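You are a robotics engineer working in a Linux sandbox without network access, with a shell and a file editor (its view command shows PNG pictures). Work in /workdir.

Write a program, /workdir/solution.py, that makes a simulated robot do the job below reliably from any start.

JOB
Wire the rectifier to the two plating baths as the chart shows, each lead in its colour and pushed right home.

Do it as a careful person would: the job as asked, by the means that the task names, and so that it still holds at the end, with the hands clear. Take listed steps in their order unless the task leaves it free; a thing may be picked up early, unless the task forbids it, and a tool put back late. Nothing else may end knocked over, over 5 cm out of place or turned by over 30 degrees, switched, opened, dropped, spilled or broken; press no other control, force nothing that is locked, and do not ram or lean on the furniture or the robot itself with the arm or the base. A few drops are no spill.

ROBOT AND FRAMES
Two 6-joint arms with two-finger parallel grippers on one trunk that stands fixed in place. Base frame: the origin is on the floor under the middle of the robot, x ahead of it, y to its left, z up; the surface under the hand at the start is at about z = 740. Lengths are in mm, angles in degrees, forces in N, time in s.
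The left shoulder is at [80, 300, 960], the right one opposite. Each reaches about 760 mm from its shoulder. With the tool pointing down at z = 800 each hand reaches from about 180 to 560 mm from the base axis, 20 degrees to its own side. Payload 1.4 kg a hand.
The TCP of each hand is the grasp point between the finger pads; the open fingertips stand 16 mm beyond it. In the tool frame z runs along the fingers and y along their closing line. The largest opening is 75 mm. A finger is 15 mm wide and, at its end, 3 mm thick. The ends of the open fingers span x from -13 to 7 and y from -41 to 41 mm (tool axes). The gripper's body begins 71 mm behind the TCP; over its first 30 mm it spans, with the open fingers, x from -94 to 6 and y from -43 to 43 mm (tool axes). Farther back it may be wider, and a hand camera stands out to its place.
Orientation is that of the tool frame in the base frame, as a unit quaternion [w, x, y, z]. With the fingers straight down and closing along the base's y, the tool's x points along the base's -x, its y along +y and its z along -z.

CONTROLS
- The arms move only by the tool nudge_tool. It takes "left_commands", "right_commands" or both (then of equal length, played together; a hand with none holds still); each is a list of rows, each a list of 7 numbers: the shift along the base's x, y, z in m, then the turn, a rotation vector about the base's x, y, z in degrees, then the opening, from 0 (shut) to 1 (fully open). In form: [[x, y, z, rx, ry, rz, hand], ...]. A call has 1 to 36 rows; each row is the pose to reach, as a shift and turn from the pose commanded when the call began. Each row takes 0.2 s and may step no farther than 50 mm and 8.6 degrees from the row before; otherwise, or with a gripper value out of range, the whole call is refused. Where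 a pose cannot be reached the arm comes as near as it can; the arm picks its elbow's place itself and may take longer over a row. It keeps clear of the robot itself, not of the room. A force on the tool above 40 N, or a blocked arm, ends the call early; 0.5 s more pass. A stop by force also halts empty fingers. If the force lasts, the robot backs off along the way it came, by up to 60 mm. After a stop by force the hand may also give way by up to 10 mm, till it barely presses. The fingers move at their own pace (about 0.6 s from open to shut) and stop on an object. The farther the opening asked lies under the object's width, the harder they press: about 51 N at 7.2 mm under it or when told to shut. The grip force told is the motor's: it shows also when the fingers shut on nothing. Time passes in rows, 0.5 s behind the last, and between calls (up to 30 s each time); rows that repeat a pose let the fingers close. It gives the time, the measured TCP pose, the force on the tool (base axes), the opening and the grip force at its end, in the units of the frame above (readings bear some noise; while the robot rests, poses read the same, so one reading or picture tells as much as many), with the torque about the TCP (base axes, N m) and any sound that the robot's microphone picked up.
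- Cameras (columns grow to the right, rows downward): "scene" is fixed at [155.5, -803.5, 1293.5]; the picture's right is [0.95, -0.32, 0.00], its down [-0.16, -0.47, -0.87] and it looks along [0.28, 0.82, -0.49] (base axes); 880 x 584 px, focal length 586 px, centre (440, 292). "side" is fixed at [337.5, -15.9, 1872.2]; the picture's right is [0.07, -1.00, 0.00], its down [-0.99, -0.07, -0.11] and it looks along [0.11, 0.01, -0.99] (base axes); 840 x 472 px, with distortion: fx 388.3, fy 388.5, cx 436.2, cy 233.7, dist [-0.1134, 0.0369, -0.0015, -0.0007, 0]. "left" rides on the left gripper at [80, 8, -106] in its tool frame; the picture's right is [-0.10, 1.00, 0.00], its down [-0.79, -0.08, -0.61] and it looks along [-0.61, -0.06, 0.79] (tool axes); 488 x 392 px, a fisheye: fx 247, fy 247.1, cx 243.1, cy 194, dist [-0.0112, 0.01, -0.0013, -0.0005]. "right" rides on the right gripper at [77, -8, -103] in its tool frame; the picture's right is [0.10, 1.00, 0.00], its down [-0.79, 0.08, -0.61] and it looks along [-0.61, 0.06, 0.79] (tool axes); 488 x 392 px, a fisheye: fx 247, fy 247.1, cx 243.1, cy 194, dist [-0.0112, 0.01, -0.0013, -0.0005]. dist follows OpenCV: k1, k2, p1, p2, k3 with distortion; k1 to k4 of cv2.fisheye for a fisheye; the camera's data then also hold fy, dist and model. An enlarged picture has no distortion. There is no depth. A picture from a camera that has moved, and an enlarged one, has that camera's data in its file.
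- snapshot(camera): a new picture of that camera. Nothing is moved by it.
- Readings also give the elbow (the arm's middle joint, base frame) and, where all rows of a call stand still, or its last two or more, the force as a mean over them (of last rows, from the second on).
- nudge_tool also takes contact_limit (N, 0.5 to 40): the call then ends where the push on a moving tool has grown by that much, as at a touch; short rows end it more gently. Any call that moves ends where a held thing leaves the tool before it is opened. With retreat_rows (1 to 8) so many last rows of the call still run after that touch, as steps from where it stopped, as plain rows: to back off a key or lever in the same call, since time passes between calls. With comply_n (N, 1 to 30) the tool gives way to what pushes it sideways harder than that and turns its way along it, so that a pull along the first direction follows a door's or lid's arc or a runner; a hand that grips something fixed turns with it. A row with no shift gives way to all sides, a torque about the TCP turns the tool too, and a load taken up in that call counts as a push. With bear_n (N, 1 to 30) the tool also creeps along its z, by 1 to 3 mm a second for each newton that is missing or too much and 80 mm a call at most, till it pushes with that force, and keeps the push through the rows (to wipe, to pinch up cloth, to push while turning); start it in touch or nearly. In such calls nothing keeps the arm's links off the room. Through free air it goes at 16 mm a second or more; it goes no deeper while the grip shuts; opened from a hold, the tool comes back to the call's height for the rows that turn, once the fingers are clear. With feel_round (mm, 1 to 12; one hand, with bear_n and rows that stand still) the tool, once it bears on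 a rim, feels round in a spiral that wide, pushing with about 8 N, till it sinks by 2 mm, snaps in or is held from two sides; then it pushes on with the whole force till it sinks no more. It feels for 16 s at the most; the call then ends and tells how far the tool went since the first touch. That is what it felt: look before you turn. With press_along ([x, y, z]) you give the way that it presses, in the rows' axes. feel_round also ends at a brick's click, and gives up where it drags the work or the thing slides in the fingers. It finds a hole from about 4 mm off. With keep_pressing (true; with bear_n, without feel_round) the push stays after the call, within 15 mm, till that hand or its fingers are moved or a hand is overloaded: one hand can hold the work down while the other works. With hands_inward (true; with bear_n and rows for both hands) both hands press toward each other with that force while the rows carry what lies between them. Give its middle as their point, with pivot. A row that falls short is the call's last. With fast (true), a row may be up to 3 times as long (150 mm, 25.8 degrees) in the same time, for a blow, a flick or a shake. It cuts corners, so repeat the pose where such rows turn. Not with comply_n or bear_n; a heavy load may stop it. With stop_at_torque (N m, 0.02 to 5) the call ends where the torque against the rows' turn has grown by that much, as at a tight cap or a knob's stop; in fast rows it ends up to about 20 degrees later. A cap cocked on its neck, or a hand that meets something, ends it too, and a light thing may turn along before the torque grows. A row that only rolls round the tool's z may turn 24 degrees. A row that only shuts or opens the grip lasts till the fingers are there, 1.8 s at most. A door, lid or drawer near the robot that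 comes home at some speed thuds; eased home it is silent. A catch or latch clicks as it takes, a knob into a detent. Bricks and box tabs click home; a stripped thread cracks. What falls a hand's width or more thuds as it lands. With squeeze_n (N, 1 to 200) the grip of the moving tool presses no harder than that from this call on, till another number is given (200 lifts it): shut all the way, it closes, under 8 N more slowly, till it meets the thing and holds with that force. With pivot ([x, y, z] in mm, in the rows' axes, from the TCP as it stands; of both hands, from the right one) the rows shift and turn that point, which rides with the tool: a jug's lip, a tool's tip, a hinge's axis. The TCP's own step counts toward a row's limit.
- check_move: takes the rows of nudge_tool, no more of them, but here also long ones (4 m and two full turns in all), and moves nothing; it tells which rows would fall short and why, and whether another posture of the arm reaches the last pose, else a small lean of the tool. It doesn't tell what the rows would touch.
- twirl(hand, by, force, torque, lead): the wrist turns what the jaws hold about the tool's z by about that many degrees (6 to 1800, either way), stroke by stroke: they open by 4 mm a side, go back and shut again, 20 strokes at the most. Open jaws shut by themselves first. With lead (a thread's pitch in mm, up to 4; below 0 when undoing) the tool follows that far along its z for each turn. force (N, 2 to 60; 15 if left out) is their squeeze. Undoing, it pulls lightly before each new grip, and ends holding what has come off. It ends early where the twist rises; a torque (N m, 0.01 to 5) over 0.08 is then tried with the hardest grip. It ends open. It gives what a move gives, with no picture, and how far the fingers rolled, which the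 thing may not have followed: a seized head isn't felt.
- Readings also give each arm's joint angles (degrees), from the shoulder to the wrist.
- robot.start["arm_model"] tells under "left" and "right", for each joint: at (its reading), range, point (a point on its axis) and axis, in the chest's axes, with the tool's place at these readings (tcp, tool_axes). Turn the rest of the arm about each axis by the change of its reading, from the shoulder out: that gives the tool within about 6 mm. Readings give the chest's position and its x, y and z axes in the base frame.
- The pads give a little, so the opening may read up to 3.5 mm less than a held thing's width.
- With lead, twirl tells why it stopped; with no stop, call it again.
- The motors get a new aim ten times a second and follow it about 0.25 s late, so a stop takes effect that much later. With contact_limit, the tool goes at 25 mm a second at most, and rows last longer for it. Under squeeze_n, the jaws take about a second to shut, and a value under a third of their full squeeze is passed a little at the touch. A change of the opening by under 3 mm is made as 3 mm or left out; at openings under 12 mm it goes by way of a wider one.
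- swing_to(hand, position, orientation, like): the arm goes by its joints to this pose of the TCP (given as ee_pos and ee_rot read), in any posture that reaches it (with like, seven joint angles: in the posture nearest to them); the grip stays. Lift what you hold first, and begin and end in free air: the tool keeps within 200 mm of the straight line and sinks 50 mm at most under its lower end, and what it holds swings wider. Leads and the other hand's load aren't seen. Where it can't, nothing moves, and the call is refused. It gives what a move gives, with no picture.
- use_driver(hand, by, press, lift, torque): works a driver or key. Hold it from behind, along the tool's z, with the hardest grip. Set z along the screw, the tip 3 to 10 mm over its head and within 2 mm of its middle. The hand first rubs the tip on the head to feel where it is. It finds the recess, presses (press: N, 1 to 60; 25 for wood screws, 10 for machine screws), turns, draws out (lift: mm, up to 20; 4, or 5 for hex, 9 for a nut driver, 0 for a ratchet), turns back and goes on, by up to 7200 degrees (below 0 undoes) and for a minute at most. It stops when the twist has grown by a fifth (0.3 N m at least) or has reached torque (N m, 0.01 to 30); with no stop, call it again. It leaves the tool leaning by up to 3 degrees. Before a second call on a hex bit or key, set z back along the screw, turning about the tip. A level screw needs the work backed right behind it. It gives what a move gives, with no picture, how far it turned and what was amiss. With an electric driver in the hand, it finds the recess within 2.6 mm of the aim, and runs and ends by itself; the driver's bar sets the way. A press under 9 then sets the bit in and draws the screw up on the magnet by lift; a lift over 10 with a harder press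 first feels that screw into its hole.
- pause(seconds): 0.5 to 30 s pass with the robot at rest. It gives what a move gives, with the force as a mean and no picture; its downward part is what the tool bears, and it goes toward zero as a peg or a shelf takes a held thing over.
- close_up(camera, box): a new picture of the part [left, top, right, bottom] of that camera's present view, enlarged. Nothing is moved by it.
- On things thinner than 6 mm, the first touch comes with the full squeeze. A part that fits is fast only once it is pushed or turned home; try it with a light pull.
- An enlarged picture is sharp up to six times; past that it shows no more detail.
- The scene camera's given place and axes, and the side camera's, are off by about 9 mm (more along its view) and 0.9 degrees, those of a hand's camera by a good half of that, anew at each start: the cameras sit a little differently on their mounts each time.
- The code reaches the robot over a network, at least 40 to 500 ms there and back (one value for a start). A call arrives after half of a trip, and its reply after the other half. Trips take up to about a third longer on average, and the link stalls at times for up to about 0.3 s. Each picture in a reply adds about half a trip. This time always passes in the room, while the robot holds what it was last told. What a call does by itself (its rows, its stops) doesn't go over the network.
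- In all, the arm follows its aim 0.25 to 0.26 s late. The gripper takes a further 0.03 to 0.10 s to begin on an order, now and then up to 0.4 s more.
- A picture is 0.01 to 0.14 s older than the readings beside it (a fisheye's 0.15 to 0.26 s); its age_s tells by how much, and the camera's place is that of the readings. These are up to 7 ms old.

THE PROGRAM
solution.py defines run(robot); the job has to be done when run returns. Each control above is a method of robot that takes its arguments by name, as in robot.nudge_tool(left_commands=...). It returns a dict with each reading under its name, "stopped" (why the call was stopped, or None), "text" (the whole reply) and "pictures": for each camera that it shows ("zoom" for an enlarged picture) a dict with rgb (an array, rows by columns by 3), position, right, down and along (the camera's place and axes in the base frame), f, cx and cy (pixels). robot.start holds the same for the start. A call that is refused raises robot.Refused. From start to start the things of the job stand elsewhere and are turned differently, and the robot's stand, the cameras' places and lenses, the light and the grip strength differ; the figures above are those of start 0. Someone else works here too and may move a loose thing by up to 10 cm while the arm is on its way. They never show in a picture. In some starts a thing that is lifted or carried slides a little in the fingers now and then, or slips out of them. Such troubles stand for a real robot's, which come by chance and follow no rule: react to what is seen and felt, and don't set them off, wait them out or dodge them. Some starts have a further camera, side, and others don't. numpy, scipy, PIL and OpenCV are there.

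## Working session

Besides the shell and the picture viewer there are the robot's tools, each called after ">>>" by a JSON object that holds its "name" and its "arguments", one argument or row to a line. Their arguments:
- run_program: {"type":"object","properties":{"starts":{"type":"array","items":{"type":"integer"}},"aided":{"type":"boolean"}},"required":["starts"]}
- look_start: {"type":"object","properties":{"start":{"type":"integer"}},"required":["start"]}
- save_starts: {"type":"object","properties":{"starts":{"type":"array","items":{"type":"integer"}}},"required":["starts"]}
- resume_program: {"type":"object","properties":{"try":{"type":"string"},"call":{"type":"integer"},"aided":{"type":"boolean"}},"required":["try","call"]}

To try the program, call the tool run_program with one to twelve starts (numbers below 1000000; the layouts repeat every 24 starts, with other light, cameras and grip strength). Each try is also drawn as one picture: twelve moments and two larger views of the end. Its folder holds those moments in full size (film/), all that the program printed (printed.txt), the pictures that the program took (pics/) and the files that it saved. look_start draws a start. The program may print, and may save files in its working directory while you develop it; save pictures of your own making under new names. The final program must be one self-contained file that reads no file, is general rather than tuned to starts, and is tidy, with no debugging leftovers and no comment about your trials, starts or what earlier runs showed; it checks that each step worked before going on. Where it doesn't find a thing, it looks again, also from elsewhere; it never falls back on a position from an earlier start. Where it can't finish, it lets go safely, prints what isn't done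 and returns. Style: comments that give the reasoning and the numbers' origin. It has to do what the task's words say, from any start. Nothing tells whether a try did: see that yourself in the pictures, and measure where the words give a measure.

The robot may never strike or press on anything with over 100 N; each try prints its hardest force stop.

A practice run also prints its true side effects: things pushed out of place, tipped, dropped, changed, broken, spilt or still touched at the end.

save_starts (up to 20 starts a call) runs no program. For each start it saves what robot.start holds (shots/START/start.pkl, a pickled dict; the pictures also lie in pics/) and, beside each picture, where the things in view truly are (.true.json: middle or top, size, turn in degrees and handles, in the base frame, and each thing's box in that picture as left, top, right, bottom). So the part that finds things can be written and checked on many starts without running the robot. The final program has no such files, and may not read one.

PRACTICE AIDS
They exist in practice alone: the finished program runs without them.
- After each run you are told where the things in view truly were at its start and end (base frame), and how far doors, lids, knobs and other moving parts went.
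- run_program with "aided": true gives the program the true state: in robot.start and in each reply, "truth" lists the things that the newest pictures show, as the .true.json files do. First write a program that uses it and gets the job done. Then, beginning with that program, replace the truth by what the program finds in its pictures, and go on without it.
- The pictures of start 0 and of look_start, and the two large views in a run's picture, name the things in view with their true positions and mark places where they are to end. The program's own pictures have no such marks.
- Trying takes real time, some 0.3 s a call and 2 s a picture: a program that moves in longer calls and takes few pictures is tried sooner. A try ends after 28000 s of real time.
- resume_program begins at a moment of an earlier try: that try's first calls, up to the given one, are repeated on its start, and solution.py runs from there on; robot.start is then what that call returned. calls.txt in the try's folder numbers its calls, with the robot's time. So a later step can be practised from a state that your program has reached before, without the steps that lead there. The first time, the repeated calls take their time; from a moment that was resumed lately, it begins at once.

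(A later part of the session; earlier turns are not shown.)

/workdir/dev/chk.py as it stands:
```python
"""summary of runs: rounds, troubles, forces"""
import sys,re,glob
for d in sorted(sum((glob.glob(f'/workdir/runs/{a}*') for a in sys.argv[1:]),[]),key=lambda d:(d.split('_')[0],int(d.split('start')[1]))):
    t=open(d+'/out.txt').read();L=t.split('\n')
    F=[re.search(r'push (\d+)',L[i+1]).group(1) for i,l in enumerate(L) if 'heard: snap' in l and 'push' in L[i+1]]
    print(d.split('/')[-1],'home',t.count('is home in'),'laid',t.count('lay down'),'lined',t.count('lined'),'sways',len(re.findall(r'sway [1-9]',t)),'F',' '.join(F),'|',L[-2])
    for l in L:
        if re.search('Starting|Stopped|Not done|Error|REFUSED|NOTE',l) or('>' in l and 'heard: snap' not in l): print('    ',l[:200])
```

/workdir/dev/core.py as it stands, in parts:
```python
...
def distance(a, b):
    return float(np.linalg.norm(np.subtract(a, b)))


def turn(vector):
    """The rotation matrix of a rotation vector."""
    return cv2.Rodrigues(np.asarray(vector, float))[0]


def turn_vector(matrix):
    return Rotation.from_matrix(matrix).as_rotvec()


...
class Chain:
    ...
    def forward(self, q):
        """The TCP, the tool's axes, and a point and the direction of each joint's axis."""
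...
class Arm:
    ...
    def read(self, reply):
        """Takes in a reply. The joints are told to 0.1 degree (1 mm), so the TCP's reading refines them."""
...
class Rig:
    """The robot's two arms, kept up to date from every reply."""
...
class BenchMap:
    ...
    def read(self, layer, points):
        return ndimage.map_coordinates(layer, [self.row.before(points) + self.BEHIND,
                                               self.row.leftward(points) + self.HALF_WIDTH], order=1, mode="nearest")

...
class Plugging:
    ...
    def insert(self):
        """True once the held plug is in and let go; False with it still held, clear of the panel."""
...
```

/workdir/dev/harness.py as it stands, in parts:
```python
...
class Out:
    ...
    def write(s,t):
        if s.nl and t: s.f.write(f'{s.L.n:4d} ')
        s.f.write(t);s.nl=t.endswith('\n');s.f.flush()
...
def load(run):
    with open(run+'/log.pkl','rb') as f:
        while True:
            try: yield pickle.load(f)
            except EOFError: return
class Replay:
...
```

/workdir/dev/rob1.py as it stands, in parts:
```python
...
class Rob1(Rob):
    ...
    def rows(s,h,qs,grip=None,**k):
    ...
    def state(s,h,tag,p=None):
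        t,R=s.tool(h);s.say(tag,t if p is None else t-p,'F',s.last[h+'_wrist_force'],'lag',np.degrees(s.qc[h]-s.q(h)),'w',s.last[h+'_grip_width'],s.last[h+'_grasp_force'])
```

>>> {"name": "run_program", "arguments": {
  "starts": [17,4,16,5],
  "aided": true
}}

```text
start 17: the program ran to its end; ended at 920 s after 629 calls; force stops 0; side effects: none; picture: runs/024_start17/film.png
truly, at the start (base frame, mm): red lead middle [449.0, 17.0, 742.0]; red plug middle [451.0, 269.0, 746.0], turned 97.0 degrees; red plug middle [447.0, -235.0, 746.0], turned 68.0 degrees; black lead middle [322.0, -73.0, 742.0]; black plug middle [319.0, 179.0, 746.0], turned 84.0 degrees; black plug middle [324.0, -325.0, 746.0], turned 72.0 degrees; yellow lead middle [495.0, -257.0, 742.0]; yellow plug middle [512.0, -6.0, 746.0], turned 79.0 degrees; yellow plug middle [478.0, -509.0, 746.0], turned 91.0 degrees; black lead middle [286.0, -248.0, 742.0]; black plug middle [275.0, 3.0, 746.0], turned 86.0 degrees; black plug middle [297.0, -500.0, 746.0], turned 74.0 degrees; red lead middle [371.0, -202.0, 742.0]; red plug middle [371.0, 50.0, 746.0], turned 98.0 degrees; red plug middle [372.0, -454.0, 746.0], turned 69.0 degrees
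truly, at the end (base frame, mm): red lead middle [406.0, 106.0, 761.0]; red plug middle [529.0, 220.0, 785.0], turned 26.0 degrees; red plug middle [529.0, 12.0, 785.0], turned -115.0 degrees; black lead middle [402.0, 38.0, 761.0]; black plug middle [526.0, 150.0, 785.0], turned 27.0 degrees; black plug middle [529.0, -44.0, 785.0], turned 142.0 degrees; yellow lead middle [468.0, -270.0, 758.0]; yellow plug middle [529.0, -212.0, 785.0], turned 94.0 degrees; yellow plug middle [529.0, -337.0, 785.0], turned -118.0 degrees; black lead middle [407.0, -284.0, 761.0]; black plug middle [529.0, -156.0, 785.0], turned -108.0 degrees; black plug middle [529.0, -395.0, 785.0], turned -116.0 degrees; red lead middle [436.0, -280.0, 759.0]; red plug middle [528.0, -100.0, 785.0], turned 65.0 degrees; red plug middle [529.0, -453.0, 785.0], turned -130.0 degrees

start 4: the program ran to its end; ended at 923 s after 590 calls; force stops 0; side effects: none; picture: runs/024_start4/film.png
truly, at the start (base frame, mm): red lead middle [424.0, 74.0, 742.0]; red plug middle [459.0, 324.0, 746.0], turned 75.0 degrees; red plug middle [401.0, -177.0, 746.0], turned 74.0 degrees; black lead middle [296.0, 202.0, 742.0]; black plug middle [287.0, 453.0, 746.0], turned 86.0 degrees; black plug middle [305.0, -50.0, 746.0], turned 74.0 degrees; yellow lead middle [451.0, -43.0, 742.0]; yellow plug middle [462.0, 209.0, 746.0], turned 82.0 degrees; yellow plug middle [444.0, -295.0, 746.0], turned 94.0 degrees; black lead middle [240.0, -81.0, 742.0]; black plug middle [248.0, 171.0, 746.0], turned 82.0 degrees; black plug middle [231.0, -333.0, 746.0], turned 70.0 degrees; red lead middle [363.0, -38.0, 742.0]; red plug middle [345.0, 213.0, 746.0], turned 102.0 degrees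; red plug middle [381.0, -290.0, 746.0], turned 73.0 degrees
truly, at the end (base frame, mm): red lead middle [402.0, 204.0, 758.0]; red plug middle [479.0, 370.0, 785.0], turned -3.0 degrees; red plug middle [479.0, 162.0, 785.0], turned 90.0 degrees; black lead middle [352.0, 197.0, 761.0]; black plug middle [479.0, 300.0, 785.0], turned -54.0 degrees; black plug middle [479.0, 106.0, 785.0], turned -174.0 degrees; yellow lead middle [423.0, -30.0, 769.0]; yellow plug middle [479.0, -62.0, 785.0], turned -83.0 degrees; yellow plug middle [479.0, -187.0, 785.0], turned 159.0 degrees; black lead middle [357.0, -131.0, 760.0]; black plug middle [479.0, -6.0, 785.0], turned 56.0 degrees; black plug middle [479.0, -245.0, 785.0], turned 47.0 degrees; red lead middle [386.0, -130.0, 759.0]; red plug middle [479.0, 50.0, 785.0], turned 69.0 degrees; red plug middle [479.0, -303.0, 785.0], turned -153.0 degrees

start 16: the program ran to its end; ended at 907 s after 542 calls; force stops 0; side effects: none; picture: runs/024_start16/film.png
truly, at the start (base frame, mm): red lead middle [403.0, 27.0, 742.0]; red plug middle [388.0, 279.0, 746.0], turned 101.0 degrees; red plug middle [419.0, -224.0, 746.0], turned 72.0 degrees; black lead middle [307.0, -61.0, 742.0]; black plug middle [329.0, 189.0, 746.0], turned -10.0 degrees; black plug middle [278.0, -311.0, 746.0], turned 46.0 degrees; yellow lead middle [434.0, -214.0, 742.0]; yellow plug middle [452.0, 38.0, 746.0], turned 79.0 degrees; yellow plug middle [416.0, -465.0, 746.0], turned 91.0 degrees; black lead middle [231.0, -59.0, 742.0]; black plug middle [233.0, 193.0, 746.0], turned 83.0 degrees; black plug middle [229.0, -311.0, 746.0], turned 71.0 degrees; red lead middle [315.0, -209.0, 743.0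]; red plug middle [313.0, 43.0, 746.0], turned -85.0 degrees; red plug middle [312.0, -461.0, 746.0], turned 78.0 degrees
truly, at the end (base frame, mm): red lead middle [355.0, 153.0, 760.0]; red plug middle [479.0, 270.0, 785.0], turned 115.0 degrees; red plug middle [479.0, 62.0, 785.0], turned -130.0 degrees; black lead middle [402.0, -203.0, 767.0]; black plug middle [479.0, -106.0, 785.0], turned 83.0 degrees; black plug middle [479.0, -345.0, 785.0], turned -98.0 degrees; yellow lead middle [422.0, -218.0, 759.0]; yellow plug middle [479.0, -162.0, 785.0], turned -122.0 degrees; yellow plug middle [479.0, -287.0, 785.0], turned 100.0 degrees; black lead middle [352.0, 92.0, 761.0]; black plug middle [479.0, 200.0, 785.0], turned 32.0 degrees; black plug middle [479.0, 6.0, 785.0], turned 143.0 degrees; red lead middle [397.0, -228.0, 757.0]; red plug middle [479.0, -50.0, 785.0], turned 25.0 degrees; red plug middle [479.0, -403.0, 785.0], turned -39.0 degrees

start 5: the program ran to its end; ended at 1071 s after 662 calls; force stops 0; side effects: none; picture: runs/024_start5/film.png
truly, at the start (base frame, mm): red lead middle [482.0, -5.0, 742.0]; red plug middle [509.0, 246.0, 746.0], turned 92.0 degrees; red plug middle [456.0, -255.0, 746.0], turned 53.0 degrees; black lead middle [330.0, 29.0, 742.0]; black plug middle [316.0, 280.0, 746.0], turned 87.0 degrees; black plug middle [344.0, -223.0, 746.0], turned 75.0 degrees; yellow lead middle [416.0, -42.0, 742.0]; yellow plug middle [411.0, 210.0, 746.0], turned 84.0 degrees; yellow plug middle [421.0, -294.0, 746.0], turned 96.0 degrees; black lead middle [387.0, -208.0, 742.0]; black plug middle [397.0, 44.0, 746.0], turned 81.0 degrees; black plug middle [377.0, -460.0, 746.0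], turned 70.0 degrees; red lead middle [498.0, -171.0, 743.0]; red plug middle [486.0, 81.0, 746.0], turned -86.0 degrees; red plug middle [510.0, -423.0, 746.0], turned 85.0 degrees
truly, at the end (base frame, mm): red lead middle [515.0, 149.0, 782.0]; red plug middle [529.0, 320.0, 785.0], turned -79.0 degrees; red plug middle [529.0, 112.0, 785.0], turned -103.0 degrees; black lead middle [401.0, 141.0, 761.0]; black plug middle [526.0, 250.0, 785.0], turned -110.0 degrees; black plug middle [529.0, 56.0, 785.0], turned -98.0 degrees; yellow lead middle [398.0, -174.0, 761.0]; yellow plug middle [529.0, -112.0, 785.0], turned -32.0 degrees; yellow plug middle [529.0, -237.0, 785.0], turned 134.0 degrees; black lead middle [407.0, -185.0, 760.0]; black plug middle [529.0, -56.0, 785.0], turned 75.0 degrees; black plug middle [529.0, -295.0, 785.0], turned -179.0 degrees; red lead middle [446.0, -160.0, 762.0]; red plug middle [529.0, 0.0, 785.0], turned 138.0 degrees; red plug middle [529.0, -353.0, 785.0], turned -117.0 degrees
```

```bash
cd /workdir && python3 dev/chk.py 024; grep -h "short of\|no plug\|broken" runs/024_*/out.txt; for s in 17 5; do echo == $s; grep -B28 -A1 "in degreasing work" runs/024_start$s/out.txt | grep -v " plan \|pairs" | cut -c1-140 | head -60; done
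```

```text
 500 The push at degreasing work was broken off: the left hand's move ended early (stopped in row 5 (left hand): the arm was blocked; the commanded pose is now the measured one).
 171 The push at degreasing anode was broken off: the left hand's move ended early (stopped in row 5 (left hand): the arm was blocked; the commanded pose is now the measured one).
 291 The push at B+ was broken off: the right hand's move ended early (stopped in row 5 (right hand): the arm was blocked; the commanded pose is now the measured one).
 330 The red plug is 1.9 mm short of home in B+.
 404 The push at degreasing work was broken off: the left hand's move ended early (stopped in row 5 (left hand): the arm was blocked; the commanded pose is now the measured one).
 440 The black plug is 3.6 mm short of home in degreasing work.
 562 The black plug is 3.4 mm short of home in degreasing work.
 610 The red plug is 1.6 mm short of home in B+.
 629 Not done: no plug is right home in degreasing work, B+.
 222 There is no plug in A+.
 306 The push at degreasing anode was broken off: the left hand's move ended early (stopped in row 5 (left hand): the arm was blocked; the commanded pose is now the measured one).
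 411 The push at B- was broken off: the right hand's move ended early (stopped in row 5 (right hand): the arm was blocked; the commanded pose is now the measured one).
 495 The push at degreasing work was broken off: the left hand's move ended early (stopped in row 5 (left hand): the arm was blocked; the commanded pose is now the measured one).
 531 The black plug is 3.6 mm short of home in degreasing work.
 571 The black plug is 3.6 mm short of home in degreasing work.
 609 The black plug is 1.4 mm short of home in A-.
 662 Not done: no plug is right home in degreasing work, A-.
== 17
 373    loose b(225,221,h76,0.93) b(266,3,h90,0.93) b(244,-492,h-87,0.92)
 378    hover [2. 5. 0.] 0.0 0.94
 381    down [0.36 1.57 0.58] (42.0, -7, 0) 0.0
 382    shut [0.31 1.23 0.66] 11.0
 390    held [-2.31  0.   -0.68] 43.0 0.94 disc [-0.02  2.6   0.  ] 0.89 room 9.6
 395    lined [-4.85  0.29 -1.26]
 396    touch [ 1.33 -1.85  2.13]
 397    sway 0 [ 1.59 -1.37  2.16]
 398    sway 1.8 [6.76 2.16 0.66]
 398    in  left [6.76 2.16 0.66]
 400    push 11.0 1.8 [13.18  1.5   2.47] [-0.01  0.81  0.07]
 401    push 12.5 -1.8 [13.45  1.05  1.36] [ 0.03 -0.03  0.06]
 402    push 14.0 1.5 [14.76  2.75  3.01] [ 0.02  0.83 -0.01]
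 403    push 15.5 -2.2 [14.49  1.28  2.04] [ 0.02  0.03 -0.02]
 404    > stopped in row 5 (left hand): the arm was blocked; the commanded pose is now the measured one
 404 The push at degreasing work was broken off: the left hand's move ended early (stopped in row 5 (left hand): the arm was blocked; the co
 411    out degreasing work [np.float64(3.6), np.float64(3.9)]
 416    in  left [13.84  0.85 -0.09]
 418    push 11.0 1.8 [14.79  3.67  3.03] [-0.04  0.57 -0.05]
 426    out degreasing work [np.float64(3.9), np.float64(3.9)]
 430    in  left [14.63  1.55  0.48]
 432    push 11.0 1.8 [15.15  1.47  3.23] [0.05 0.66 0.05]
 440    out degreasing work [np.float64(3.6), np.float64(3.9)]
 440 The black plug is 3.6 mm short of home in degreasing work.
 448    loose b(244,-493,h-87,0.93) b(266,2,h90,0.93)
--
 493    hover [-2.5  5.5  0. ] 0.0 0.9
 495    down [-1.18  1.97  0.45] (42.0, 0, 0) 0.0
 496    shut [-0.87  1.03  0.64] 10.6
 504    held [ 0.7  0.  -0.7] 42.0 0.93 disc [ 0.01 -0.8   0.2 ] 0.87 room 9.8
 507    lined [-3.3   0.46 -0.5 ]
 508    touch [ 6.85 -2.12 -0.12]
 508    in  right [ 6.85 -2.12 -0.12]
 510    push 11.0 1.8 [14.57 -3.08  2.47] [0.03 0.76 0.05]
 511    push 12.5 -1.8 [14.   -0.98  1.86] [-0.07  0.16 -0.01]
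 512    push 14.0 1.5 [15.46 -3.81  2.88] [0.07 0.59 0.  ]
 513    push 15.5 -2.2 [15.11 -1.38  2.21] [-0.01  0.05 -0.02]
 514    push 17.0 1.5 [17.23 -1.87  4.44] [-0.08  0.81 -0.12]
 515    > heard: snap
 515    push 18.5 -2.6 [19.16 -1.87  3.34] [-0.03  0.01 -0.09]
 516    push 20.0 1.1 [20.3  -4.56  4.73] [ 0.08  0.58 -0.1 ]
 517    push 21.5 -3.0 [19.85 -2.65  3.48] [-0.01 -0.13 -0.11]
 518    push 23.0 1.1 [20.43 -4.69  5.68] [-0.1   0.62 -0.15]
 523    out B- [np.float64(-0.1)]
 523 The black plug is home in B-.
 528    out degreasing anode [np.float64(0.4)]
 528 The red plug is home in degreasing anode.
 534    out degreasing work [np.float64(3.4), np.float64(3.6)]
 538    in  left [14.46  1.35  0.43]
 540    push 11.0 1.8 [15.48  3.28  2.92] [0.   0.56 0.04]
 548    out degreasing work [np.float64(3.6), np.float64(3.6)]
 552    in  left [13.48  1.06  0.01]
 554    push 11.0 1.8 [14.61  3.72  2.95] [-0.04  0.59  0.01]
 562    out degreasing work [np.float64(3.6), np.float64(3.4)]
 562 The black plug is 3.4 mm short of home in degreasing work.
 565    out A+ [np.float64(0.4)]
 565 The red plug is home in A+.
 568    out A- [np.float64(0.4)]
 568 The black plug is home in A-.
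 574    out B+ [np.float64(1.7), np.float64(1.9)]
== 5
 459 The black plug is home in A-.
 466    loose b(251,365,h146,0.91)
 471    hover [-7.  5.  0.] 1.5 0.86
 473    down [0.45 0.44 0.32] (42.0, -21, 23) 0.0
 474    shut [0.71 1.16 0.03] 11.1
 482    held [-0.48 -0.    3.25] 36.0 0.9 disc [ 0.  -0.6  0. ] 0.94 room 5.6
 485    lined [-2.71 -0.6  -0.08]
 486    touch [5.91 0.84 0.29]
 487    sway 0 [7.16 0.77 0.34]
 487    in  left [7.16 0.77 0.34]
 489    push 11.0 1.8 [11.89 -0.02  2.88] [0.02 0.67 0.03]
 490    push 12.5 -1.8 [12.12  0.02  1.9 ] [ 0.04  0.1  -0.02]
 491    push 14.0 1.6 [13.05  0.55  3.43] [0.04 0.64 0.02]
 492    push 15.5 -2.2 [13.36  0.13  2.91] [0.03 0.1  0.  ]
 493    push 17.0 1.5 [14.02  1.03  4.  ] [-0.08  0.45 -0.01]
 494    push 18.5 -2.6 [14.21  0.55  3.51] [0.05 0.13 0.04]
 495    > stopped in row 5 (left hand): the arm was blocked; the commanded pose is now the measured one
 495 The push at degreasing work was broken off: the left hand's move ended early (stopped in row 5 (left hand): the arm was blocked; the co
 502    out degreasing work [np.float64(3.4), np.float64(4.4)]
 507    in  left [14.59  0.86  0.39]
 509    push 11.0 1.8 [15.21  0.3   2.57] [0.   0.49 0.  ]
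 517    out degreasing work [np.float64(3.9), np.float64(3.9)]
 521    in  left [12.93  0.14 -0.67]
 523    push 11.0 1.8 [13.45  1.33  2.89] [-0.05  0.75  0.04]
 531    out degreasing work [np.float64(3.6), np.float64(3.6)]
 531 The black plug is 3.6 mm short of home in degreasing work.
 537    out degreasing anode [np.float64(-0.8)]
 537 The red plug is home in degreasing anode.
 543    out degreasing work [np.float64(3.4), np.float64(3.9)]
 547    in  left [13.91  0.75  0.01]
 549    push 11.0 1.8 [14.45  0.49  2.93] [-0.02  0.47  0.07]
 557    out degreasing work [np.float64(3.9), np.float64(3.9)]
 561    in  left [13.41  1.03 -0.74]
 563    push 11.0 1.8 [13.68  0.12  2.99] [0.02 0.6  0.04]
 571    out degreasing work [np.float64(3.6), np.float64(3.6)]
 571 The black plug is 3.6 mm short of home in degreasing work.
 574    out A+ [np.float64(0.4)]
 574 The red plug is home in A+.
 580    out A- [np.float64(1.1), np.float64(1.6)]
 584    in  left [16.6   1.44  0.48]
 586    push 11.0 1.8 [18.31  3.33  2.98] [-0.04  0.6   0.12]
 594    out A- [np.float64(1.7), np.float64(1.7)]
 599    in  left [16.83  0.33  1.82]
 601    push 11.0 1.8 [18.2   3.28  2.83] [-0.08  0.38  0.07]
 609    out A- [np.float64(1.7), np.float64(1.4)]
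 609 The black plug is 1.4 mm short of home in A-.
 615    out B+ [np.float64(0.9), np.float64(1.1)]
 619    in  left [16.5   1.26  0.28]
 621    push 11.0 1.8 [17.68  2.37  3.56] [-0.05  0.86  0.18]
 629    out B+ [np.float64(0.9), np.float64(0.9)]
 636    in  left [16.87  1.41 -0.21]
 638    push 11.0 1.8 [18.87  3.4   3.42] [0.1  0.8  0.22]
 643    out B+ [np.float64(0.4)]
 643 The red plug is home in B+.
 648    out B- [np.float64(0.4)]
 648 The black plug is home in B-.
 651    out temp [np.float64(0.4)]
 651 The yellow plug is home in temp.
 654    out gold probe [np.float64(-0.1)]
 654 The yellow plug is home in gold probe.Traceback (most recent call last):
  File "/workdir/dev/chk.py", line 5, in <module>
    F=[re.search(r'push (\d+)',L[i+1]).group(1) for i,l in enumerate(L) if 'heard: snap' in l and 'push' in L[i+1]]
       ^^^^^^^^^^^^^^^^^^^^^^^^^^^^^^^^^^^^^
AttributeError: 'NoneType' object has no attribute 'group'
```

```bash
cd /workdir && cat dev/depths.py; cat dev/seatmove.py; grep -h " out " runs/024_start17/out.txt runs/024_start5/out.txt
```

```text
"""true depth of the held plug through each push"""
import sys,re,glob;sys.path.insert(0,'/workdir/dev')
from harness import *
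ROWX=[540,490,540,490,490,540,490,540,490,490,540,490,540,490,490,540,490,540,540,490,490,490,490,490]
for d in sorted(sum((glob.glob(f'/workdir/runs/{a}*') for a in sys.argv[1:]),[])):
    s=int(d.split('start')[1]);rx=ROWX[s%24];txt={}
    for l in open(d+'/out.txt'):
        m=re.match(r'\s*(\d+)\s+(push \d+|touch|in |sway \S+|The \w+ plug is home|firm \S+)',l)
        if m: txt[int(m.group(1))]=m.group(2)
    print(d.split('/')[-1]);line='';on=False
    for n,(name,k,r) in enumerate(load(d)):
        if n in txt and txt[n].startswith('in '): on=True;line=f'  {n}:'
        if on and name=='nudge_tool' and isinstance(r,dict):
            h='left' if 'left_commands' in k else 'right';p=np.array(r[h+'_ee_pos'])
            P=[np.array(t['centre']) for t in r['truth'] if 'plug' in t['name']];c=min(P,key=lambda c:np.linalg.norm(c-p))
            line+=f" [{txt.get(n,'')}] {c[0]-rx+29:.0f}"+('*' if 'snap' in str(r.get('heard')) else '')+('!' if r['stopped'] else '')+('P' if 'pop' in str(r.get('heard')) else '')
            if r[h+'_grip_width']>20 or c[0]-rx+29<0: print(line);on=False
"""did a seated plug move later"""
import sys,re,glob;sys.path.insert(0,'/workdir/dev')
from harness import *
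ROWX=[540,490,540,490,490,540,490,540,490,490,540,490,540,490,490,540,490,540,540,490,490,490,490,490]
for d in sorted(sum((glob.glob(f'/workdir/runs/{a}*') for a in sys.argv[1:]),[])):
    s=int(d.split('start')[1]);rx=ROWX[s%24];H={}
    for n,(name,k,r) in enumerate(load(d)):
        if isinstance(r,dict):
            for t in r.get('truth') or []:
                c=t['centre']
                if 'plug' in t['name'] and abs(c[2]-785)<1.5 and c[0]>rx-16:
                    h=H.setdefault(round(c[1]/10),[])
                    if not h or h[-1][1]!=c[0]-rx+29: h.append((n,int(c[0]-rx+29)))
    print(d.split('/')[-1])
    for y,h in H.items(): print('   ',y*10,h)
  96    out gold probe [np.float64(0.2)]
 135    out temp [np.float64(0.2)]
 175    out degreasing anode [np.float64(0.4)]
 217    out A+ [np.float64(0.4)]
 254    out gold anode [np.float64(-0.4)]
 298    out B+ [np.float64(1.9), np.float64(1.9)]
 315    out B+ [np.float64(1.9), np.float64(2.1)]
 330    out B+ [np.float64(1.9), np.float64(1.9)]
 366    out A- [np.float64(-0.1)]
 411    out degreasing work [np.float64(3.6), np.float64(3.9)]
 426    out degreasing work [np.float64(3.9), np.float64(3.9)]
 440    out degreasing work [np.float64(3.6), np.float64(3.9)]
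 481    out gold work [np.float64(-0.4)]
 523    out B- [np.float64(-0.1)]
 528    out degreasing anode [np.float64(0.4)]
 534    out degreasing work [np.float64(3.4), np.float64(3.6)]
 548    out degreasing work [np.float64(3.6), np.float64(3.6)]
 562    out degreasing work [np.float64(3.6), np.float64(3.4)]
 565    out A+ [np.float64(0.4)]
 568    out A- [np.float64(0.4)]
 574    out B+ [np.float64(1.7), np.float64(1.9)]
 592    out B+ [np.float64(2.1), np.float64(1.9)]
 610    out B+ [np.float64(1.6), np.float64(1.7)]
 615    out B- [np.float64(-0.3)]
 618    out temp [np.float64(0.4)]
 621    out gold probe [np.float64(0.2)]
 624    out gold work [np.float64(-0.1)]
 627    out gold anode [np.float64(-0.1)]
 102    out B+ [np.float64(0.4)]
 142    out gold anode [np.float64(-0.1)]
 179    out degreasing anode [np.float64(-0.4)]
 214    out A+ [np.float64(0.2)]
 250    out gold probe [np.float64(-0.1)]
 294    out temp [np.float64(-2.6)]
 338    out gold work [np.float64(-0.4)]
 415    out B- [np.float64(0.1)]
 459    out A- [np.float64(0.2)]
 502    out degreasing work [np.float64(3.4), np.float64(4.4)]
 517    out degreasing work [np.float64(3.9), np.float64(3.9)]
 531    out degreasing work [np.float64(3.6), np.float64(3.6)]
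 537    out degreasing anode [np.float64(-0.8)]
 543    out degreasing work [np.float64(3.4), np.float64(3.9)]
 557    out degreasing work [np.float64(3.9), np.float64(3.9)]
 571    out degreasing work [np.float64(3.6), np.float64(3.6)]
 574    out A+ [np.float64(0.4)]
 580    out A- [np.float64(1.1), np.float64(1.6)]
 594    out A- [np.float64(1.7), np.float64(1.7)]
 609    out A- [np.float64(1.7), np.float64(1.4)]
 615    out B+ [np.float64(0.9), np.float64(1.1)]
 629    out B+ [np.float64(0.9), np.float64(0.9)]
 643    out B+ [np.float64(0.4)]
 648    out B- [np.float64(0.4)]
 651    out temp [np.float64(0.4)]
 654    out gold probe [np.float64(-0.1)]
 657    out gold work [np.float64(0.1)]
 660    out gold anode [np.float64(0.4)]
```

```bash
cd /workdir && cat dev/lag.py && python3 dev/lag.py runs/024_start17 399 405; python3 dev/lag.py runs/024_start17 166 172; python3 dev/lag.py runs/024_start17 286 292
```

```text
import sys;sys.path.insert(0,'/workdir/dev')
from harness import *;from core import *
def trace(run):
    R=Replay(run);rig=Rig(R);cmd={}
    for n,(name,k,r) in enumerate(R.it,1):
        if isinstance(r,str) or 'left_ee_pos' not in r: continue
        for a in rig.arms:
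            q0=a.posture.q;a.read(r)
            if name=='swing_to' and k['hand']==a.hand:
                w,x,y,z=k['orientation'];cmd[a.hand]=(np.array(k['position']),Rotation.from_quat([x,y,z,w]).as_matrix())
            if name=='nudge_tool' and a.hand+'_commands' in k:
                p,T=cmd[a.hand];rows=np.array(k[a.hand+'_commands']);c0=a.chain.inverse(p,T)
                cmd[a.hand]=(p+rows[-1,:3]*1000,turn(np.radians(rows[-1,3:6]))@T)
                yield n,a.hand,len(rows),np.degrees(c0),np.degrees(a.chain.inverse(*cmd[a.hand])),np.degrees(q0),np.degrees(a.posture.q),r
if __name__=='__main__':
    for n,h,m,c0,c,q0,q,r in trace(sys.argv[1]):
        if int(sys.argv[2])<=n<=int(sys.argv[3]): print(n,h[0],m,'dc',c-c0,'dq',q-q0,'lag',c-q)
399 l 4 dc [-0.89  0.86 -2.2  -0.37 -0.37 -0.63] dq [-0.54  0.91 -1.59  0.61 -0.57 -0.42] lag [-0.93  0.09 -2.68 -6.09  1.2  -0.57]
400 l 6 dc [  0.33  -2.18   2.86 -11.28   3.11  -0.28] dq [ 0.13 -0.28  1.82 -3.72  0.51 -0.29] lag [ -0.73  -1.81  -1.63 -13.64   3.8   -0.56]
401 l 5 dc [-1.14  1.57 -5.7   5.61 -1.61  1.2 ] dq [-0.18  0.51 -2.96  4.85 -0.17  0.19] lag [ -1.69  -0.74  -4.38 -12.88   2.36   0.45]
402 l 5 dc [ 0.67 -1.56  4.37 -8.56  2.29 -1.24] dq [ 0.21 -0.25  2.2  -4.16  0.6  -0.28] lag [ -1.23  -2.05  -2.2  -17.28   4.04  -0.51]
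403 l 5 dc [-1.07  1.48 -5.8   5.62 -1.56  1.2 ] dq [-0.37  0.39 -2.83  4.78 -0.76  0.35] lag [ -1.93  -0.96  -5.18 -16.45   3.25   0.35]
404 l 5 dc [ 0.63 -1.68  4.61 -8.6   2.26 -1.22] dq [ 0.44 -0.08  2.19 -3.32  0.32 -0.17] lag [ -1.73  -2.57  -2.76 -21.73   5.2   -0.7 ]
405 l 4 dc [0. 0. 0. 0. 0. 0.] dq [ 0.04  0.03  0.05 -0.77  0.11  0.  ] lag [ -1.78  -2.59  -2.81 -20.96   5.08  -0.7 ]
166 l 5 dc [-0.64 -0.01 -5.6   5.53 -1.16  0.92] dq [-0.15  0.02 -3.11  5.71 -0.22  0.18] lag [ -1.07  -1.02  -5.52 -17.26   1.53   0.38]
167 l 5 dc [ 0.45 -0.29  4.29 -8.56  1.58 -0.88] dq [ 0.06  0.01  2.5  -4.9   0.13 -0.09] lag [ -0.68  -1.32  -3.72 -20.92   2.98  -0.41]
168 l 5 dc [-0.76  0.09 -5.52  5.34 -1.17  0.85] dq [-0.23  0.09 -2.78  4.99 -0.43 -0.04] lag [ -1.21  -1.33  -6.47 -20.57   2.24   0.48]
169 l 5 dc [ 0.52 -0.38  4.68 -9.08  1.61 -0.82] dq [ 0.25  0.02  2.6  -5.17  0.57 -0.02] lag [ -0.94  -1.72  -4.39 -24.48   3.29  -0.33]
170 l 5 dc [-0.67  0.21 -6.05  5.92 -1.14  0.85] dq [-0.31  0.54 -3.3   4.79 -0.45  0.22] lag [ -1.29  -2.05  -7.14 -23.36   2.6    0.3 ]
171 l 5 dc [ 0.31 -0.23  3.91 -8.55  1.44 -1.02] dq [ 0.34 -0.03  1.41 -1.2   0.16  0.02] lag [ -1.33  -2.25  -4.64 -30.7    3.87  -0.74]
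172 l 4 dc [0. 0. 0. 0. 0. 0.] dq [ 0.02  0.01  0.39 -1.7   0.15 -0.02] lag [ -1.34  -2.26  -5.03 -29.     3.73  -0.73]
286 r 4 dc [-0.96  0.69 -1.92 -0.53 -0.28 -0.68] dq [-0.8   0.71 -1.66  1.07 -1.23 -0.86] lag [-1.09  0.06 -2.44 -6.05  1.57 -0.18]
287 r 7 dc [  0.21  -2.41   2.91 -10.99   3.59  -0.3 ] dq [ 0.17 -0.43  2.51 -4.66  0.77 -0.23] lag [ -1.05  -1.92  -2.04 -12.38   4.39  -0.25]
288 r 5 dc [-1.29  2.04 -5.93  5.48 -1.86  1.16] dq [-0.5   0.72 -3.8   5.97 -1.05  0.6 ] lag [ -1.83  -0.6   -4.16 -12.87   3.59   0.31]
289 r 5 dc [ 0.72 -2.09  4.72 -8.57  2.7  -1.33] dq [ 0.4  -0.41  2.84 -4.98  1.21 -0.64] lag [ -1.51  -2.29  -2.28 -16.46   5.08  -0.38]
290 r 5 dc [-1.21  2.08 -6.19  5.7  -1.83  1.24] dq [-0.4   0.63 -3.26  5.11 -0.81  0.62] lag [ -2.32  -0.84  -5.21 -15.87   4.06   0.24]
291 r 5 dc [ 0.7  -2.27  5.25 -9.04  2.74 -1.33] dq [ 0.37 -0.26  2.68 -4.32  0.08 -0.57] lag [ -1.99  -2.85  -2.64 -20.59   6.72  -0.51]
292 r 4 dc [0. 0. 0. 0. 0. 0.] dq [ 0.02 -0.    0.05 -0.7   0.29 -0.03] lag [ -2.01  -2.84  -2.69 -19.89   6.43  -0.48]
```

```bash
cd /workdir && python3 - <<'E'
import re
s=open('dev/chk.py').read()
s=s.replace("if 'heard: snap' in l and 'push' in L[i+1]]","if 'heard: snap' in l and re.search(r'push (\\d+)',L[i+1])]").replace("'Starting|Stopped|Not done|Error|REFUSED|NOTE'","'Starting|Stopped|Not done|Error|REFUSED|NOTE|short of|no plug'").replace("print('    ',l[:200])","print('    ',l[:130])")
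open('dev/chk.py','w').write(s)
s=open('dev/depths.py').read()
s=s.replace("line+=f\" [{txt.get(n,'')}] {c[0]-rx+29:.0f}\"","line+=f\" {txt.get(n,'').replace('push ','F').strip()}:{c[0]-rx+29:.0f}\"")
open('dev/depths.py','w').write(s)
E
python3 dev/chk.py 024; python3 dev/depths.py 024
```

```text
024_start4 home 20 laid 0 lined 12 sways 11 F 18 21 17 14 12 14 12 18 17 |  590 wall 1575 cpu 74
      222 There is no plug in A+.
024_start5 home 17 laid 0 lined 12 sways 10 F 18 14 14 12 12 14 15 18 18 |  662 wall 1629 cpu 72
      411    > stopped in row 5 (right hand): the arm was blocked; the commanded pose is now the measured one
      495    > stopped in row 5 (left hand): the arm was blocked; the commanded pose is now the measured one
      531 The black plug is 3.6 mm short of home in degreasing work.
      571 The black plug is 3.6 mm short of home in degreasing work.
      609 The black plug is 1.4 mm short of home in A-.
      662 Not done: no plug is right home in degreasing work, A-.
024_start16 home 20 laid 2 lined 10 sways 2 F 20 14 15 14 20 14 18 14 15 20 |  542 wall 1282 cpu 77
      500    > stopped in row 5 (left hand): the arm was blocked; the commanded pose is now the measured one
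024_start17 home 16 laid 0 lined 10 sways 3 F 14 15 21 12 12 12 12 18 |  629 wall 1206 cpu 67
      171    > stopped in row 5 (left hand): the arm was blocked; the commanded pose is now the measured one
      330 The red plug is 1.9 mm short of home in B+.
      404    > stopped in row 5 (left hand): the arm was blocked; the commanded pose is now the measured one
      440 The black plug is 3.6 mm short of home in degreasing work.
      562 The black plug is 3.4 mm short of home in degreasing work.
      610 The red plug is 1.6 mm short of home in B+.
      629 Not done: no plug is right home in degreasing work, B+.
024_start16
  85: in:5 :11 F11:12 F12:13 F14:13 F15:13 F17:14 F18:14 F20:17* F21:18 F23:18 F24:18 :18 :18
  128: in:7 :13 F11:14 F12:15 F14:18* F15:18 F17:18 :18 :18
  164: in:6 :12 F11:13 F12:14 F14:16 F15:18* F17:18 F18:18 :18 :18
  203: in:7 :11 F11:12 F12:14 F14:18* F15:18 F17:18 :18 :18
  243: in:5 :11 F11:12 F12:13 F14:13 F15:14 F17:14 F18:16 F20:18* F21:18 F23:18 :18 :18
  307: in:6 :12 F11:12 F12:13 F14:16* F15:18 F17:18 F18:18 :18 :18
  345: in:6 :12 F11:12 F12:13 F14:14 F15:15 F17:16 F18:18* F20:18 F21:18 :18 :18
  386: in:6 :11 F11:11 F12:13 F14:18* F15:18 F17:18 :18 :18
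  425: in:6 :12 F11:13 F12:14 F14:15 F15:18* F17:18 F18:18 :18 :18
  490: in:6 :12 F11:12 F12:13 F14:13 F15:14 F17:14 F18:15 F20:18* F21:18 :18! :18
024_start17
  85: in:6 :12 F11:13 F12:16 F14:18* F15:18 F17:18 :18 :18
  123: in:6 :11 F11:11 F12:13 F14:16 F15:18* F17:18 F18:18 :18 :18
  161: in:6 :12 F11:12 F12:12 F14:13 F15:13 F17:14 F18:14 F20:15 F21:18* :18! :18
  206: in:9 :12 F11:13 F12:18* F14:18 F15:18 F17:18 :18 :18
  243: in:6 :12 F11:13 F12:17* F14:18 F15:18 F17:18 :18 :18
  285: in:6 :11 F11:13 F12:13 F14:14 F15:14 :17*! :17
  305: in:17 :17 F11:17 :17 :17
  320: in:17 :17 F11:17 :17 :17
  356: in:7 :13 F11:15 F12:18* F14:18 F15:18 :18 :18
  398: in:5 :12 F11:12 F12:13 F14:13 F15:14 :15! :15
  416: in:15 :15 F11:15 :15 :15
  430: in:15 :15 F11:15 :15 :15
  471: in:6 :12 F11:13 F12:18* F14:18 F15:18 :18 :18
  508: in:5 :12 F11:12 F12:13 F14:14 F15:14 F17:16 F18:18* F20:18 F21:18 F23:18 :18 :18
  538: in:15 :15 F11:15 :15 :15
  552: in:15 :15 F11:15 :15 :15
  582: in:17 :17 F11:17 :17 :17
  600: in:17 :17 F11:17 :17 :17
024_start4
  84: in:6 :11 F11:11 F12:13 F14:13 F15:14 F17:15 F18:18* F20:18 F21:18 F23:18 :18 :18
  133: in:6 :10 F11:12 F12:12 F14:13 F15:13 F17:14 F18:14 F20:16 F21:18* F23:18 F24:18 :18 :18
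  199: in:0 :0 F11:0 F12:0 F14:0 F15:0 F17:0 F18:0 F20:0 F21:0 F23:0 F24:0 F24:0 F24:0 F24:0 F24:0 :-1
  254: in:6 :12 F11:12 F12:13 F14:14 F15:14 F17:18* F18:18 F20:18 F21:18 :18 :18
  296: in:8 :11 F11:12 F12:12 F14:13 F15:13 F17:14 F18:14 F20:14 F21:15 :18*! :18
  342: in:6 :12 F11:13 F12:14 F14:17* F15:18 F17:18 F18:18 :18 :18
  382: in:8 :12 F11:12 F12:18* F14:18 F15:18 F17:18 F18:18 :18 :18
  420: in:7 :12 F11:13 F12:14 F14:17* F15:18 F17:18 F18:18 :18 :18
  457: in:6 :12 F11:13 F12:17* F14:18 F15:18 F17:18 :18 :18
  499: in:6 :11 F11:13 F12:13 F14:13 F15:14 F17:14 F18:18* F20:18 F21:18 :18 :18
  541: in:6 :12 F11:12 F12:13 F14:14 F15:14 F17:18* F18:18 F20:18 :18 :18
024_start5
  87: in:6 :11 F11:13 F12:13 F14:13 F15:14 F17:14 F18:18* F20:18 F21:18 F23:18 :18 :18
  131: in:6 :12 F11:13 F12:14 F14:18* F15:18 F17:18 :18 :18
  167: in:6 :12 F11:13 F12:16 F14:17* F15:18 F17:18 F18:18 :18 :18
  204: in:7 :13 F11:15 F12:18* F14:18 F15:18 :18 :18
  239: in:7 :13 F11:13 F12:17* F14:18 F15:18 F17:18 :18 :18
  282: in:8 :12 F11:13 F12:15 F14:16* F15:18 F17:18 F18:18 :18 :18
  325: in:6 :12 F11:13 F12:14 F14:14 F15:17* F17:18 F18:18 F20:18 :18 :18
  401: in:6 :11 F11:12 F12:13 F14:13 F15:13 F17:14 F18:17* F20:18 F21:18 :18! :18
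  444: in:7 :13 F11:14 F12:15 F14:16 F15:16 F17:16 F18:17* F20:18 F21:18 F23:18 :18 :18
  487: in:7 :11 F11:12 F12:12 F14:13 F15:13 F17:14 F18:14 :15! :15
  507: in:15 :15 F11:15 :15 :15
  521: in:15 :15 F11:15 :15 :15
  547: in:15 :15 F11:15 :15 :15
  561: in:15 :15 F11:15 :15 :15
  584: in:18 :18 F11:18 :18 :18
  599: in:18 :18 F11:18 :18 :18
  619: in:18 :18 F11:18 :18 :18
  636: in:18 :18 F11:18 :18 :18
```

```bash
cd /workdir && grep -ho "stopped in row [0-9]* ([a-z ]*): the arm was blocked" runs/*/out.txt | sed 's/(.*)//' | sort | uniq -c; cat > /tmp/bl.py <<'E'
import sys,glob,re;sys.path.insert(0,'/workdir/dev')
from harness import *;from core import *
out=[]
for d in sorted(glob.glob('runs/024*')):
    S={}
    with open(d+'/state.pkl','rb') as f:
        while True:
            try: m,arms,row,seated=pickle.load(f);S[m]=arms
            except EOFError: break
    R=Replay(d);rig=Rig(R)
    for n,(name,k,r) in enumerate(R.it,1):
        if isinstance(r,str) or 'left_ee_pos' not in r: continue
        for i,a in enumerate(rig.arms):
            p0,T0=a.chain.forward(a.posture.q)[:2];a.read(r);p1,T1=a.chain.forward(a.posture.q)[:2]
            if name=='nudge_tool' and a.hand+'_commands' in k and n-1 in S:
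                c0,C0=a.chain.forward(S[n-1][i][1])[:2];rows=np.array(k[a.hand+'_commands']);c1=c0+rows[-1,:3]*1000;C1=turn(np.radians(rows[-1,3:6]))@C0
                ang=lambda A,B:np.degrees(np.linalg.norm(turn_vector(A@B.T)))
                if ang(C1,T0)>20: out.append((bool(r['stopped']),d[-7:],n,len(rows),*np.round([distance(c0,p0),distance(c1,p0),ang(C0,T0),ang(C1,T0),distance(c1,c0),ang(C1,C0),distance(p1,p0),ang(T1,T0),np.linalg.norm(r[a.hand+'_wrist_force'])],1).tolist()))
print('stop run n rows | poserr0 poserr1 angerr0 angerr1 | dcmd dcmdang | dmeas dmeasang F')
for o in sorted(out,key=lambda o:(not o[0],-o[7]))[:50]: print(*o)
E
python3 /tmp/bl.py
```

```text
      2 stopped in row 1 : the arm was blocked
      2 stopped in row 2 : the arm was blocked
     16 stopped in row 5 : the arm was blocked
stop run n rows | poserr0 poserr1 angerr0 angerr1 | dcmd dcmdang | dmeas dmeasang F
True start16 500 5 187.7 185.3 35.3 40.1 7.2 5.0 7.2 1.0 1.1
True _start4 306 5 188.2 176.7 35.2 39.0 11.8 4.0 6.7 1.3 4.6
True _start5 495 5 164.0 177.2 31.0 38.1 21.4 7.2 6.4 1.5 2.3
True start17 171 5 175.9 179.2 32.8 37.6 9.0 4.9 7.2 0.3 4.0
True _start5 411 5 160.6 168.7 31.3 37.0 17.7 5.9 7.6 1.9 2.3
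True start17 404 5 122.5 131.6 23.2 28.8 15.3 5.7 5.0 1.3 2.8
True start17 291 5 118.5 128.8 22.8 28.7 16.6 6.1 4.4 1.9 2.9
False start16 447 22 4.8 225.3 0.8 136.1 230.1 136.1 221.7 135.5 4.9
False _start5 476 23 7.0 164.5 0.9 129.3 165.1 128.8 161.6 128.6 4.2
False _start5 469 20 5.7 256.4 0.7 122.7 261.1 123.0 251.4 122.0 2.4
False start16 369 20 3.0 239.8 0.5 118.8 242.7 119.0 235.4 118.3 1.9
False start16 378 22 7.3 14.1 0.9 116.5 17.3 116.3 16.2 116.4 4.6
False start16 329 18 3.6 381.3 0.6 114.0 384.4 114.4 378.0 113.3 2.8
False start16 295 21 7.3 76.7 0.8 111.1 80.8 110.7 76.2 110.4 3.5
False start16 336 23 9.6 77.2 1.1 110.4 75.8 110.6 77.6 110.2 4.5
False start16 288 18 4.2 273.9 0.8 108.8 277.5 108.6 269.0 108.5 6.3
False start17 491 17 3.9 400.2 0.7 107.1 402.4 107.4 397.6 106.4 2.1
False start17 106 17 3.1 407.6 0.7 105.3 408.4 105.1 403.5 104.6 3.0
False _start5 427 20 0.8 534.8 0.2 104.9 534.5 105.1 529.3 103.9 5.3
False _start5 68 17 1.3 404.2 0.4 104.4 403.1 104.6 398.8 103.8 9.2
False start17 498 26 7.9 164.7 1.4 103.2 164.5 103.6 166.3 102.9 3.9
False _start4 159 25 4.2 560.1 0.7 102.0 562.8 102.5 557.1 101.4 8.4
False _start5 435 24 15.2 250.6 1.6 100.6 253.4 100.9 250.1 100.5 3.3
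False start17 68 16 0.9 293.4 0.4 99.7 293.9 99.5 288.6 98.8 5.9
False start16 458 15 8.9 253.2 1.6 98.9 248.7 99.6 248.0 98.3 1.4
False start16 186 16 2.5 295.5 0.5 97.8 296.4 97.4 292.7 97.3 2.2
False _start4 166 20 16.7 294.6 1.8 97.8 298.3 97.8 227.0 92.5 19.6
False start16 224 15 5.2 398.6 0.5 97.3 399.5 97.1 395.1 96.3 1.9
False _start4 68 16 2.6 271.8 0.5 96.5 274.2 96.2 268.1 95.7 2.0
False _start4 404 15 3.8 280.7 0.5 96.2 283.9 95.9 277.8 95.7 3.8
False _start5 304 15 5.2 296.6 0.8 96.2 300.5 96.3 292.7 95.7 2.5
False start17 227 15 5.0 254.4 0.9 95.8 256.9 95.1 250.7 95.2 4.8
False _start5 75 20 13.7 64.0 1.2 94.4 65.6 94.3 61.5 94.0 4.9
False _start5 112 15 4.7 329.6 0.7 94.1 332.1 93.8 324.7 93.3 3.2
False start16 68 20 2.6 528.4 0.6 93.8 527.9 93.8 524.2 92.7 3.3
False start16 194 20 9.2 138.8 1.4 93.8 141.8 93.7 137.2 93.1 3.6
False start17 264 15 5.1 394.7 0.8 93.8 397.0 93.8 391.8 93.2 3.0
False _start4 478 15 3.5 418.3 0.9 93.5 421.7 93.9 413.5 92.8 3.7
False start17 75 21 12.3 136.3 1.5 92.7 138.4 92.6 135.7 92.6 4.6
False start17 451 15 1.2 245.2 0.1 92.5 245.1 92.5 242.4 91.8 1.9
False start17 341 16 5.2 226.0 0.6 92.1 231.2 92.1 224.3 92.3 2.5
False start16 149 21 3.4 507.6 0.4 91.8 510.5 92.2 507.5 91.7 7.5
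False _start4 109 15 4.7 431.5 0.8 91.7 432.0 91.8 427.0 90.9 11.2
False _start4 412 21 8.0 133.1 1.1 91.5 132.4 91.9 133.2 91.0 5.5
False _start5 260 18 4.1 515.1 0.7 91.4 516.8 90.9 509.4 90.8 11.8
False _start5 313 19 8.0 122.8 1.4 91.4 122.4 91.2 122.9 90.8 3.7
False start17 234 20 8.7 65.6 1.4 89.5 61.5 89.7 65.1 89.3 3.7
False _start5 189 14 3.5 416.4 0.6 89.3 418.4 89.2 411.6 88.5 11.0
False _start5 224 15 5.7 242.7 1.0 89.2 247.6 88.5 238.2 88.9 2.1
False start16 407 19 2.1 536.6 0.7 89.0 538.4 89.5 533.4 88.4 13.0
```

```bash
cd /workdir && sed -i 's/if ang(C1,T0)>20:/if ang(C0,T0)>8 and ang(C1,T0)>8:/; s/key=lambda o:(not o\[0\],-o\[7\]))\[:50\]/key=lambda o:(not o[0],o[10]))[:45]/' /tmp/bl.py && python3 /tmp/bl.py
```

```text
stop run n rows | poserr0 poserr1 angerr0 angerr1 | dcmd dcmdang | dmeas dmeasang F
True start17 291 5 118.5 128.8 22.8 28.7 16.6 6.1 4.4 1.9 2.9
True start17 404 5 122.5 131.6 23.2 28.8 15.3 5.7 5.0 1.3 2.8
True _start5 495 5 164.0 177.2 31.0 38.1 21.4 7.2 6.4 1.5 2.3
True _start4 306 5 188.2 176.7 35.2 39.0 11.8 4.0 6.7 1.3 4.6
True start16 500 5 187.7 185.3 35.3 40.1 7.2 5.0 7.2 1.0 1.1
True start17 171 5 175.9 179.2 32.8 37.6 9.0 4.9 7.2 0.3 4.0
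True _start5 411 5 160.6 168.7 31.3 37.0 17.7 5.9 7.6 1.9 2.3
False start17 210 5 84.7 98.9 16.4 21.8 16.7 5.7 0.3 1.7 9.1
False start17 402 5 98.8 108.8 18.6 24.1 14.5 5.8 0.4 2.2 7.3
False _start4 86 6 49.5 78.3 9.0 18.7 29.7 9.7 0.5 2.6 10.0
False _start4 186 17 64.4 64.5 13.8 13.9 0.1 0.0 0.5 0.3 14.8
False _start4 199 12 63.9 63.9 13.8 13.8 0.0 0.0 0.5 0.2 15.7
False _start4 388 5 102.1 110.4 20.0 25.1 14.4 5.4 0.5 2.2 12.7
False _start5 95 5 131.1 142.7 25.6 31.3 16.7 6.1 0.5 2.1 14.4
False _start5 365 7 57.5 57.5 11.4 11.4 0.0 0.0 0.5 0.1 7.5
False start17 212 5 109.5 119.7 21.3 26.5 16.6 5.5 0.6 2.4 11.4
False start17 516 5 148.0 158.3 28.0 33.8 16.3 6.0 0.6 2.3 15.0
False _start4 178 9 70.0 70.0 15.4 15.4 0.0 0.0 0.6 0.1 10.0
False _start4 386 5 78.3 91.9 15.2 20.3 15.5 5.5 0.6 1.3 10.2
False start17 307 6 47.0 75.4 9.3 18.0 28.6 8.8 0.7 1.5 8.7
False start17 518 5 173.1 181.6 33.3 39.3 18.3 6.1 0.7 3.2 14.6
False start17 554 6 48.2 75.4 8.7 17.7 27.5 9.0 0.7 1.5 13.1
False start17 418 6 46.1 75.2 9.3 18.0 29.2 8.7 0.8 1.7 10.0
False start17 540 6 46.7 75.5 9.0 17.7 29.0 8.8 0.8 1.4 12.3
False _start4 183 12 64.0 64.8 13.7 13.7 0.8 0.1 0.8 0.4 13.4
False _start4 198 12 64.2 64.2 14.0 14.0 0.1 0.0 0.8 0.7 16.1
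False _start4 298 6 52.6 84.6 9.5 19.6 33.1 10.1 0.8 2.4 7.1
False _start4 505 5 106.0 113.2 21.1 26.6 14.3 5.8 0.8 2.8 12.7
False _start5 208 5 97.4 111.6 18.4 24.5 17.2 6.3 0.8 2.5 8.4
False _start5 371 13 58.5 58.7 10.6 10.6 0.3 0.0 0.8 0.3 12.5
False start16 388 6 53.0 86.2 9.7 20.2 34.1 10.5 0.9 2.6 11.2
False start17 360 5 89.2 102.1 17.2 22.9 16.2 6.0 0.9 2.4 8.6
False _start4 137 5 86.8 89.4 17.1 21.5 7.0 4.8 0.9 2.4 11.3
False _start4 179 9 69.8 69.8 15.4 15.4 0.0 0.0 0.9 0.1 9.0
False _start4 507 5 124.2 133.4 24.9 30.4 14.8 5.8 0.9 2.3 13.6
False _start4 543 6 53.0 87.1 9.5 19.9 35.1 10.4 0.9 2.1 7.0
False _start5 93 5 111.6 121.1 22.0 27.7 16.0 6.0 0.9 2.8 11.2
False _start5 97 5 155.5 163.5 30.4 36.0 17.2 5.8 0.9 2.6 16.1
False _start5 288 5 121.0 131.9 22.8 28.5 15.4 5.8 0.9 2.1 12.9
False _start5 364 7 57.8 57.8 11.3 11.3 0.0 0.0 0.9 0.4 7.0
False _start5 405 5 93.1 104.3 18.2 23.9 16.1 6.0 0.9 2.9 7.6
False start16 431 5 108.3 119.1 21.4 27.2 15.0 6.1 1.0 2.7 10.8
False start17 247 5 99.0 111.0 18.8 24.4 13.8 5.9 1.0 1.9 8.3
False _start4 194 9 69.6 69.6 15.5 15.5 0.0 0.0 1.0 0.2 9.1
False _start5 409 5 136.4 147.4 26.6 32.5 16.9 6.1 1.0 2.8 13.5
```

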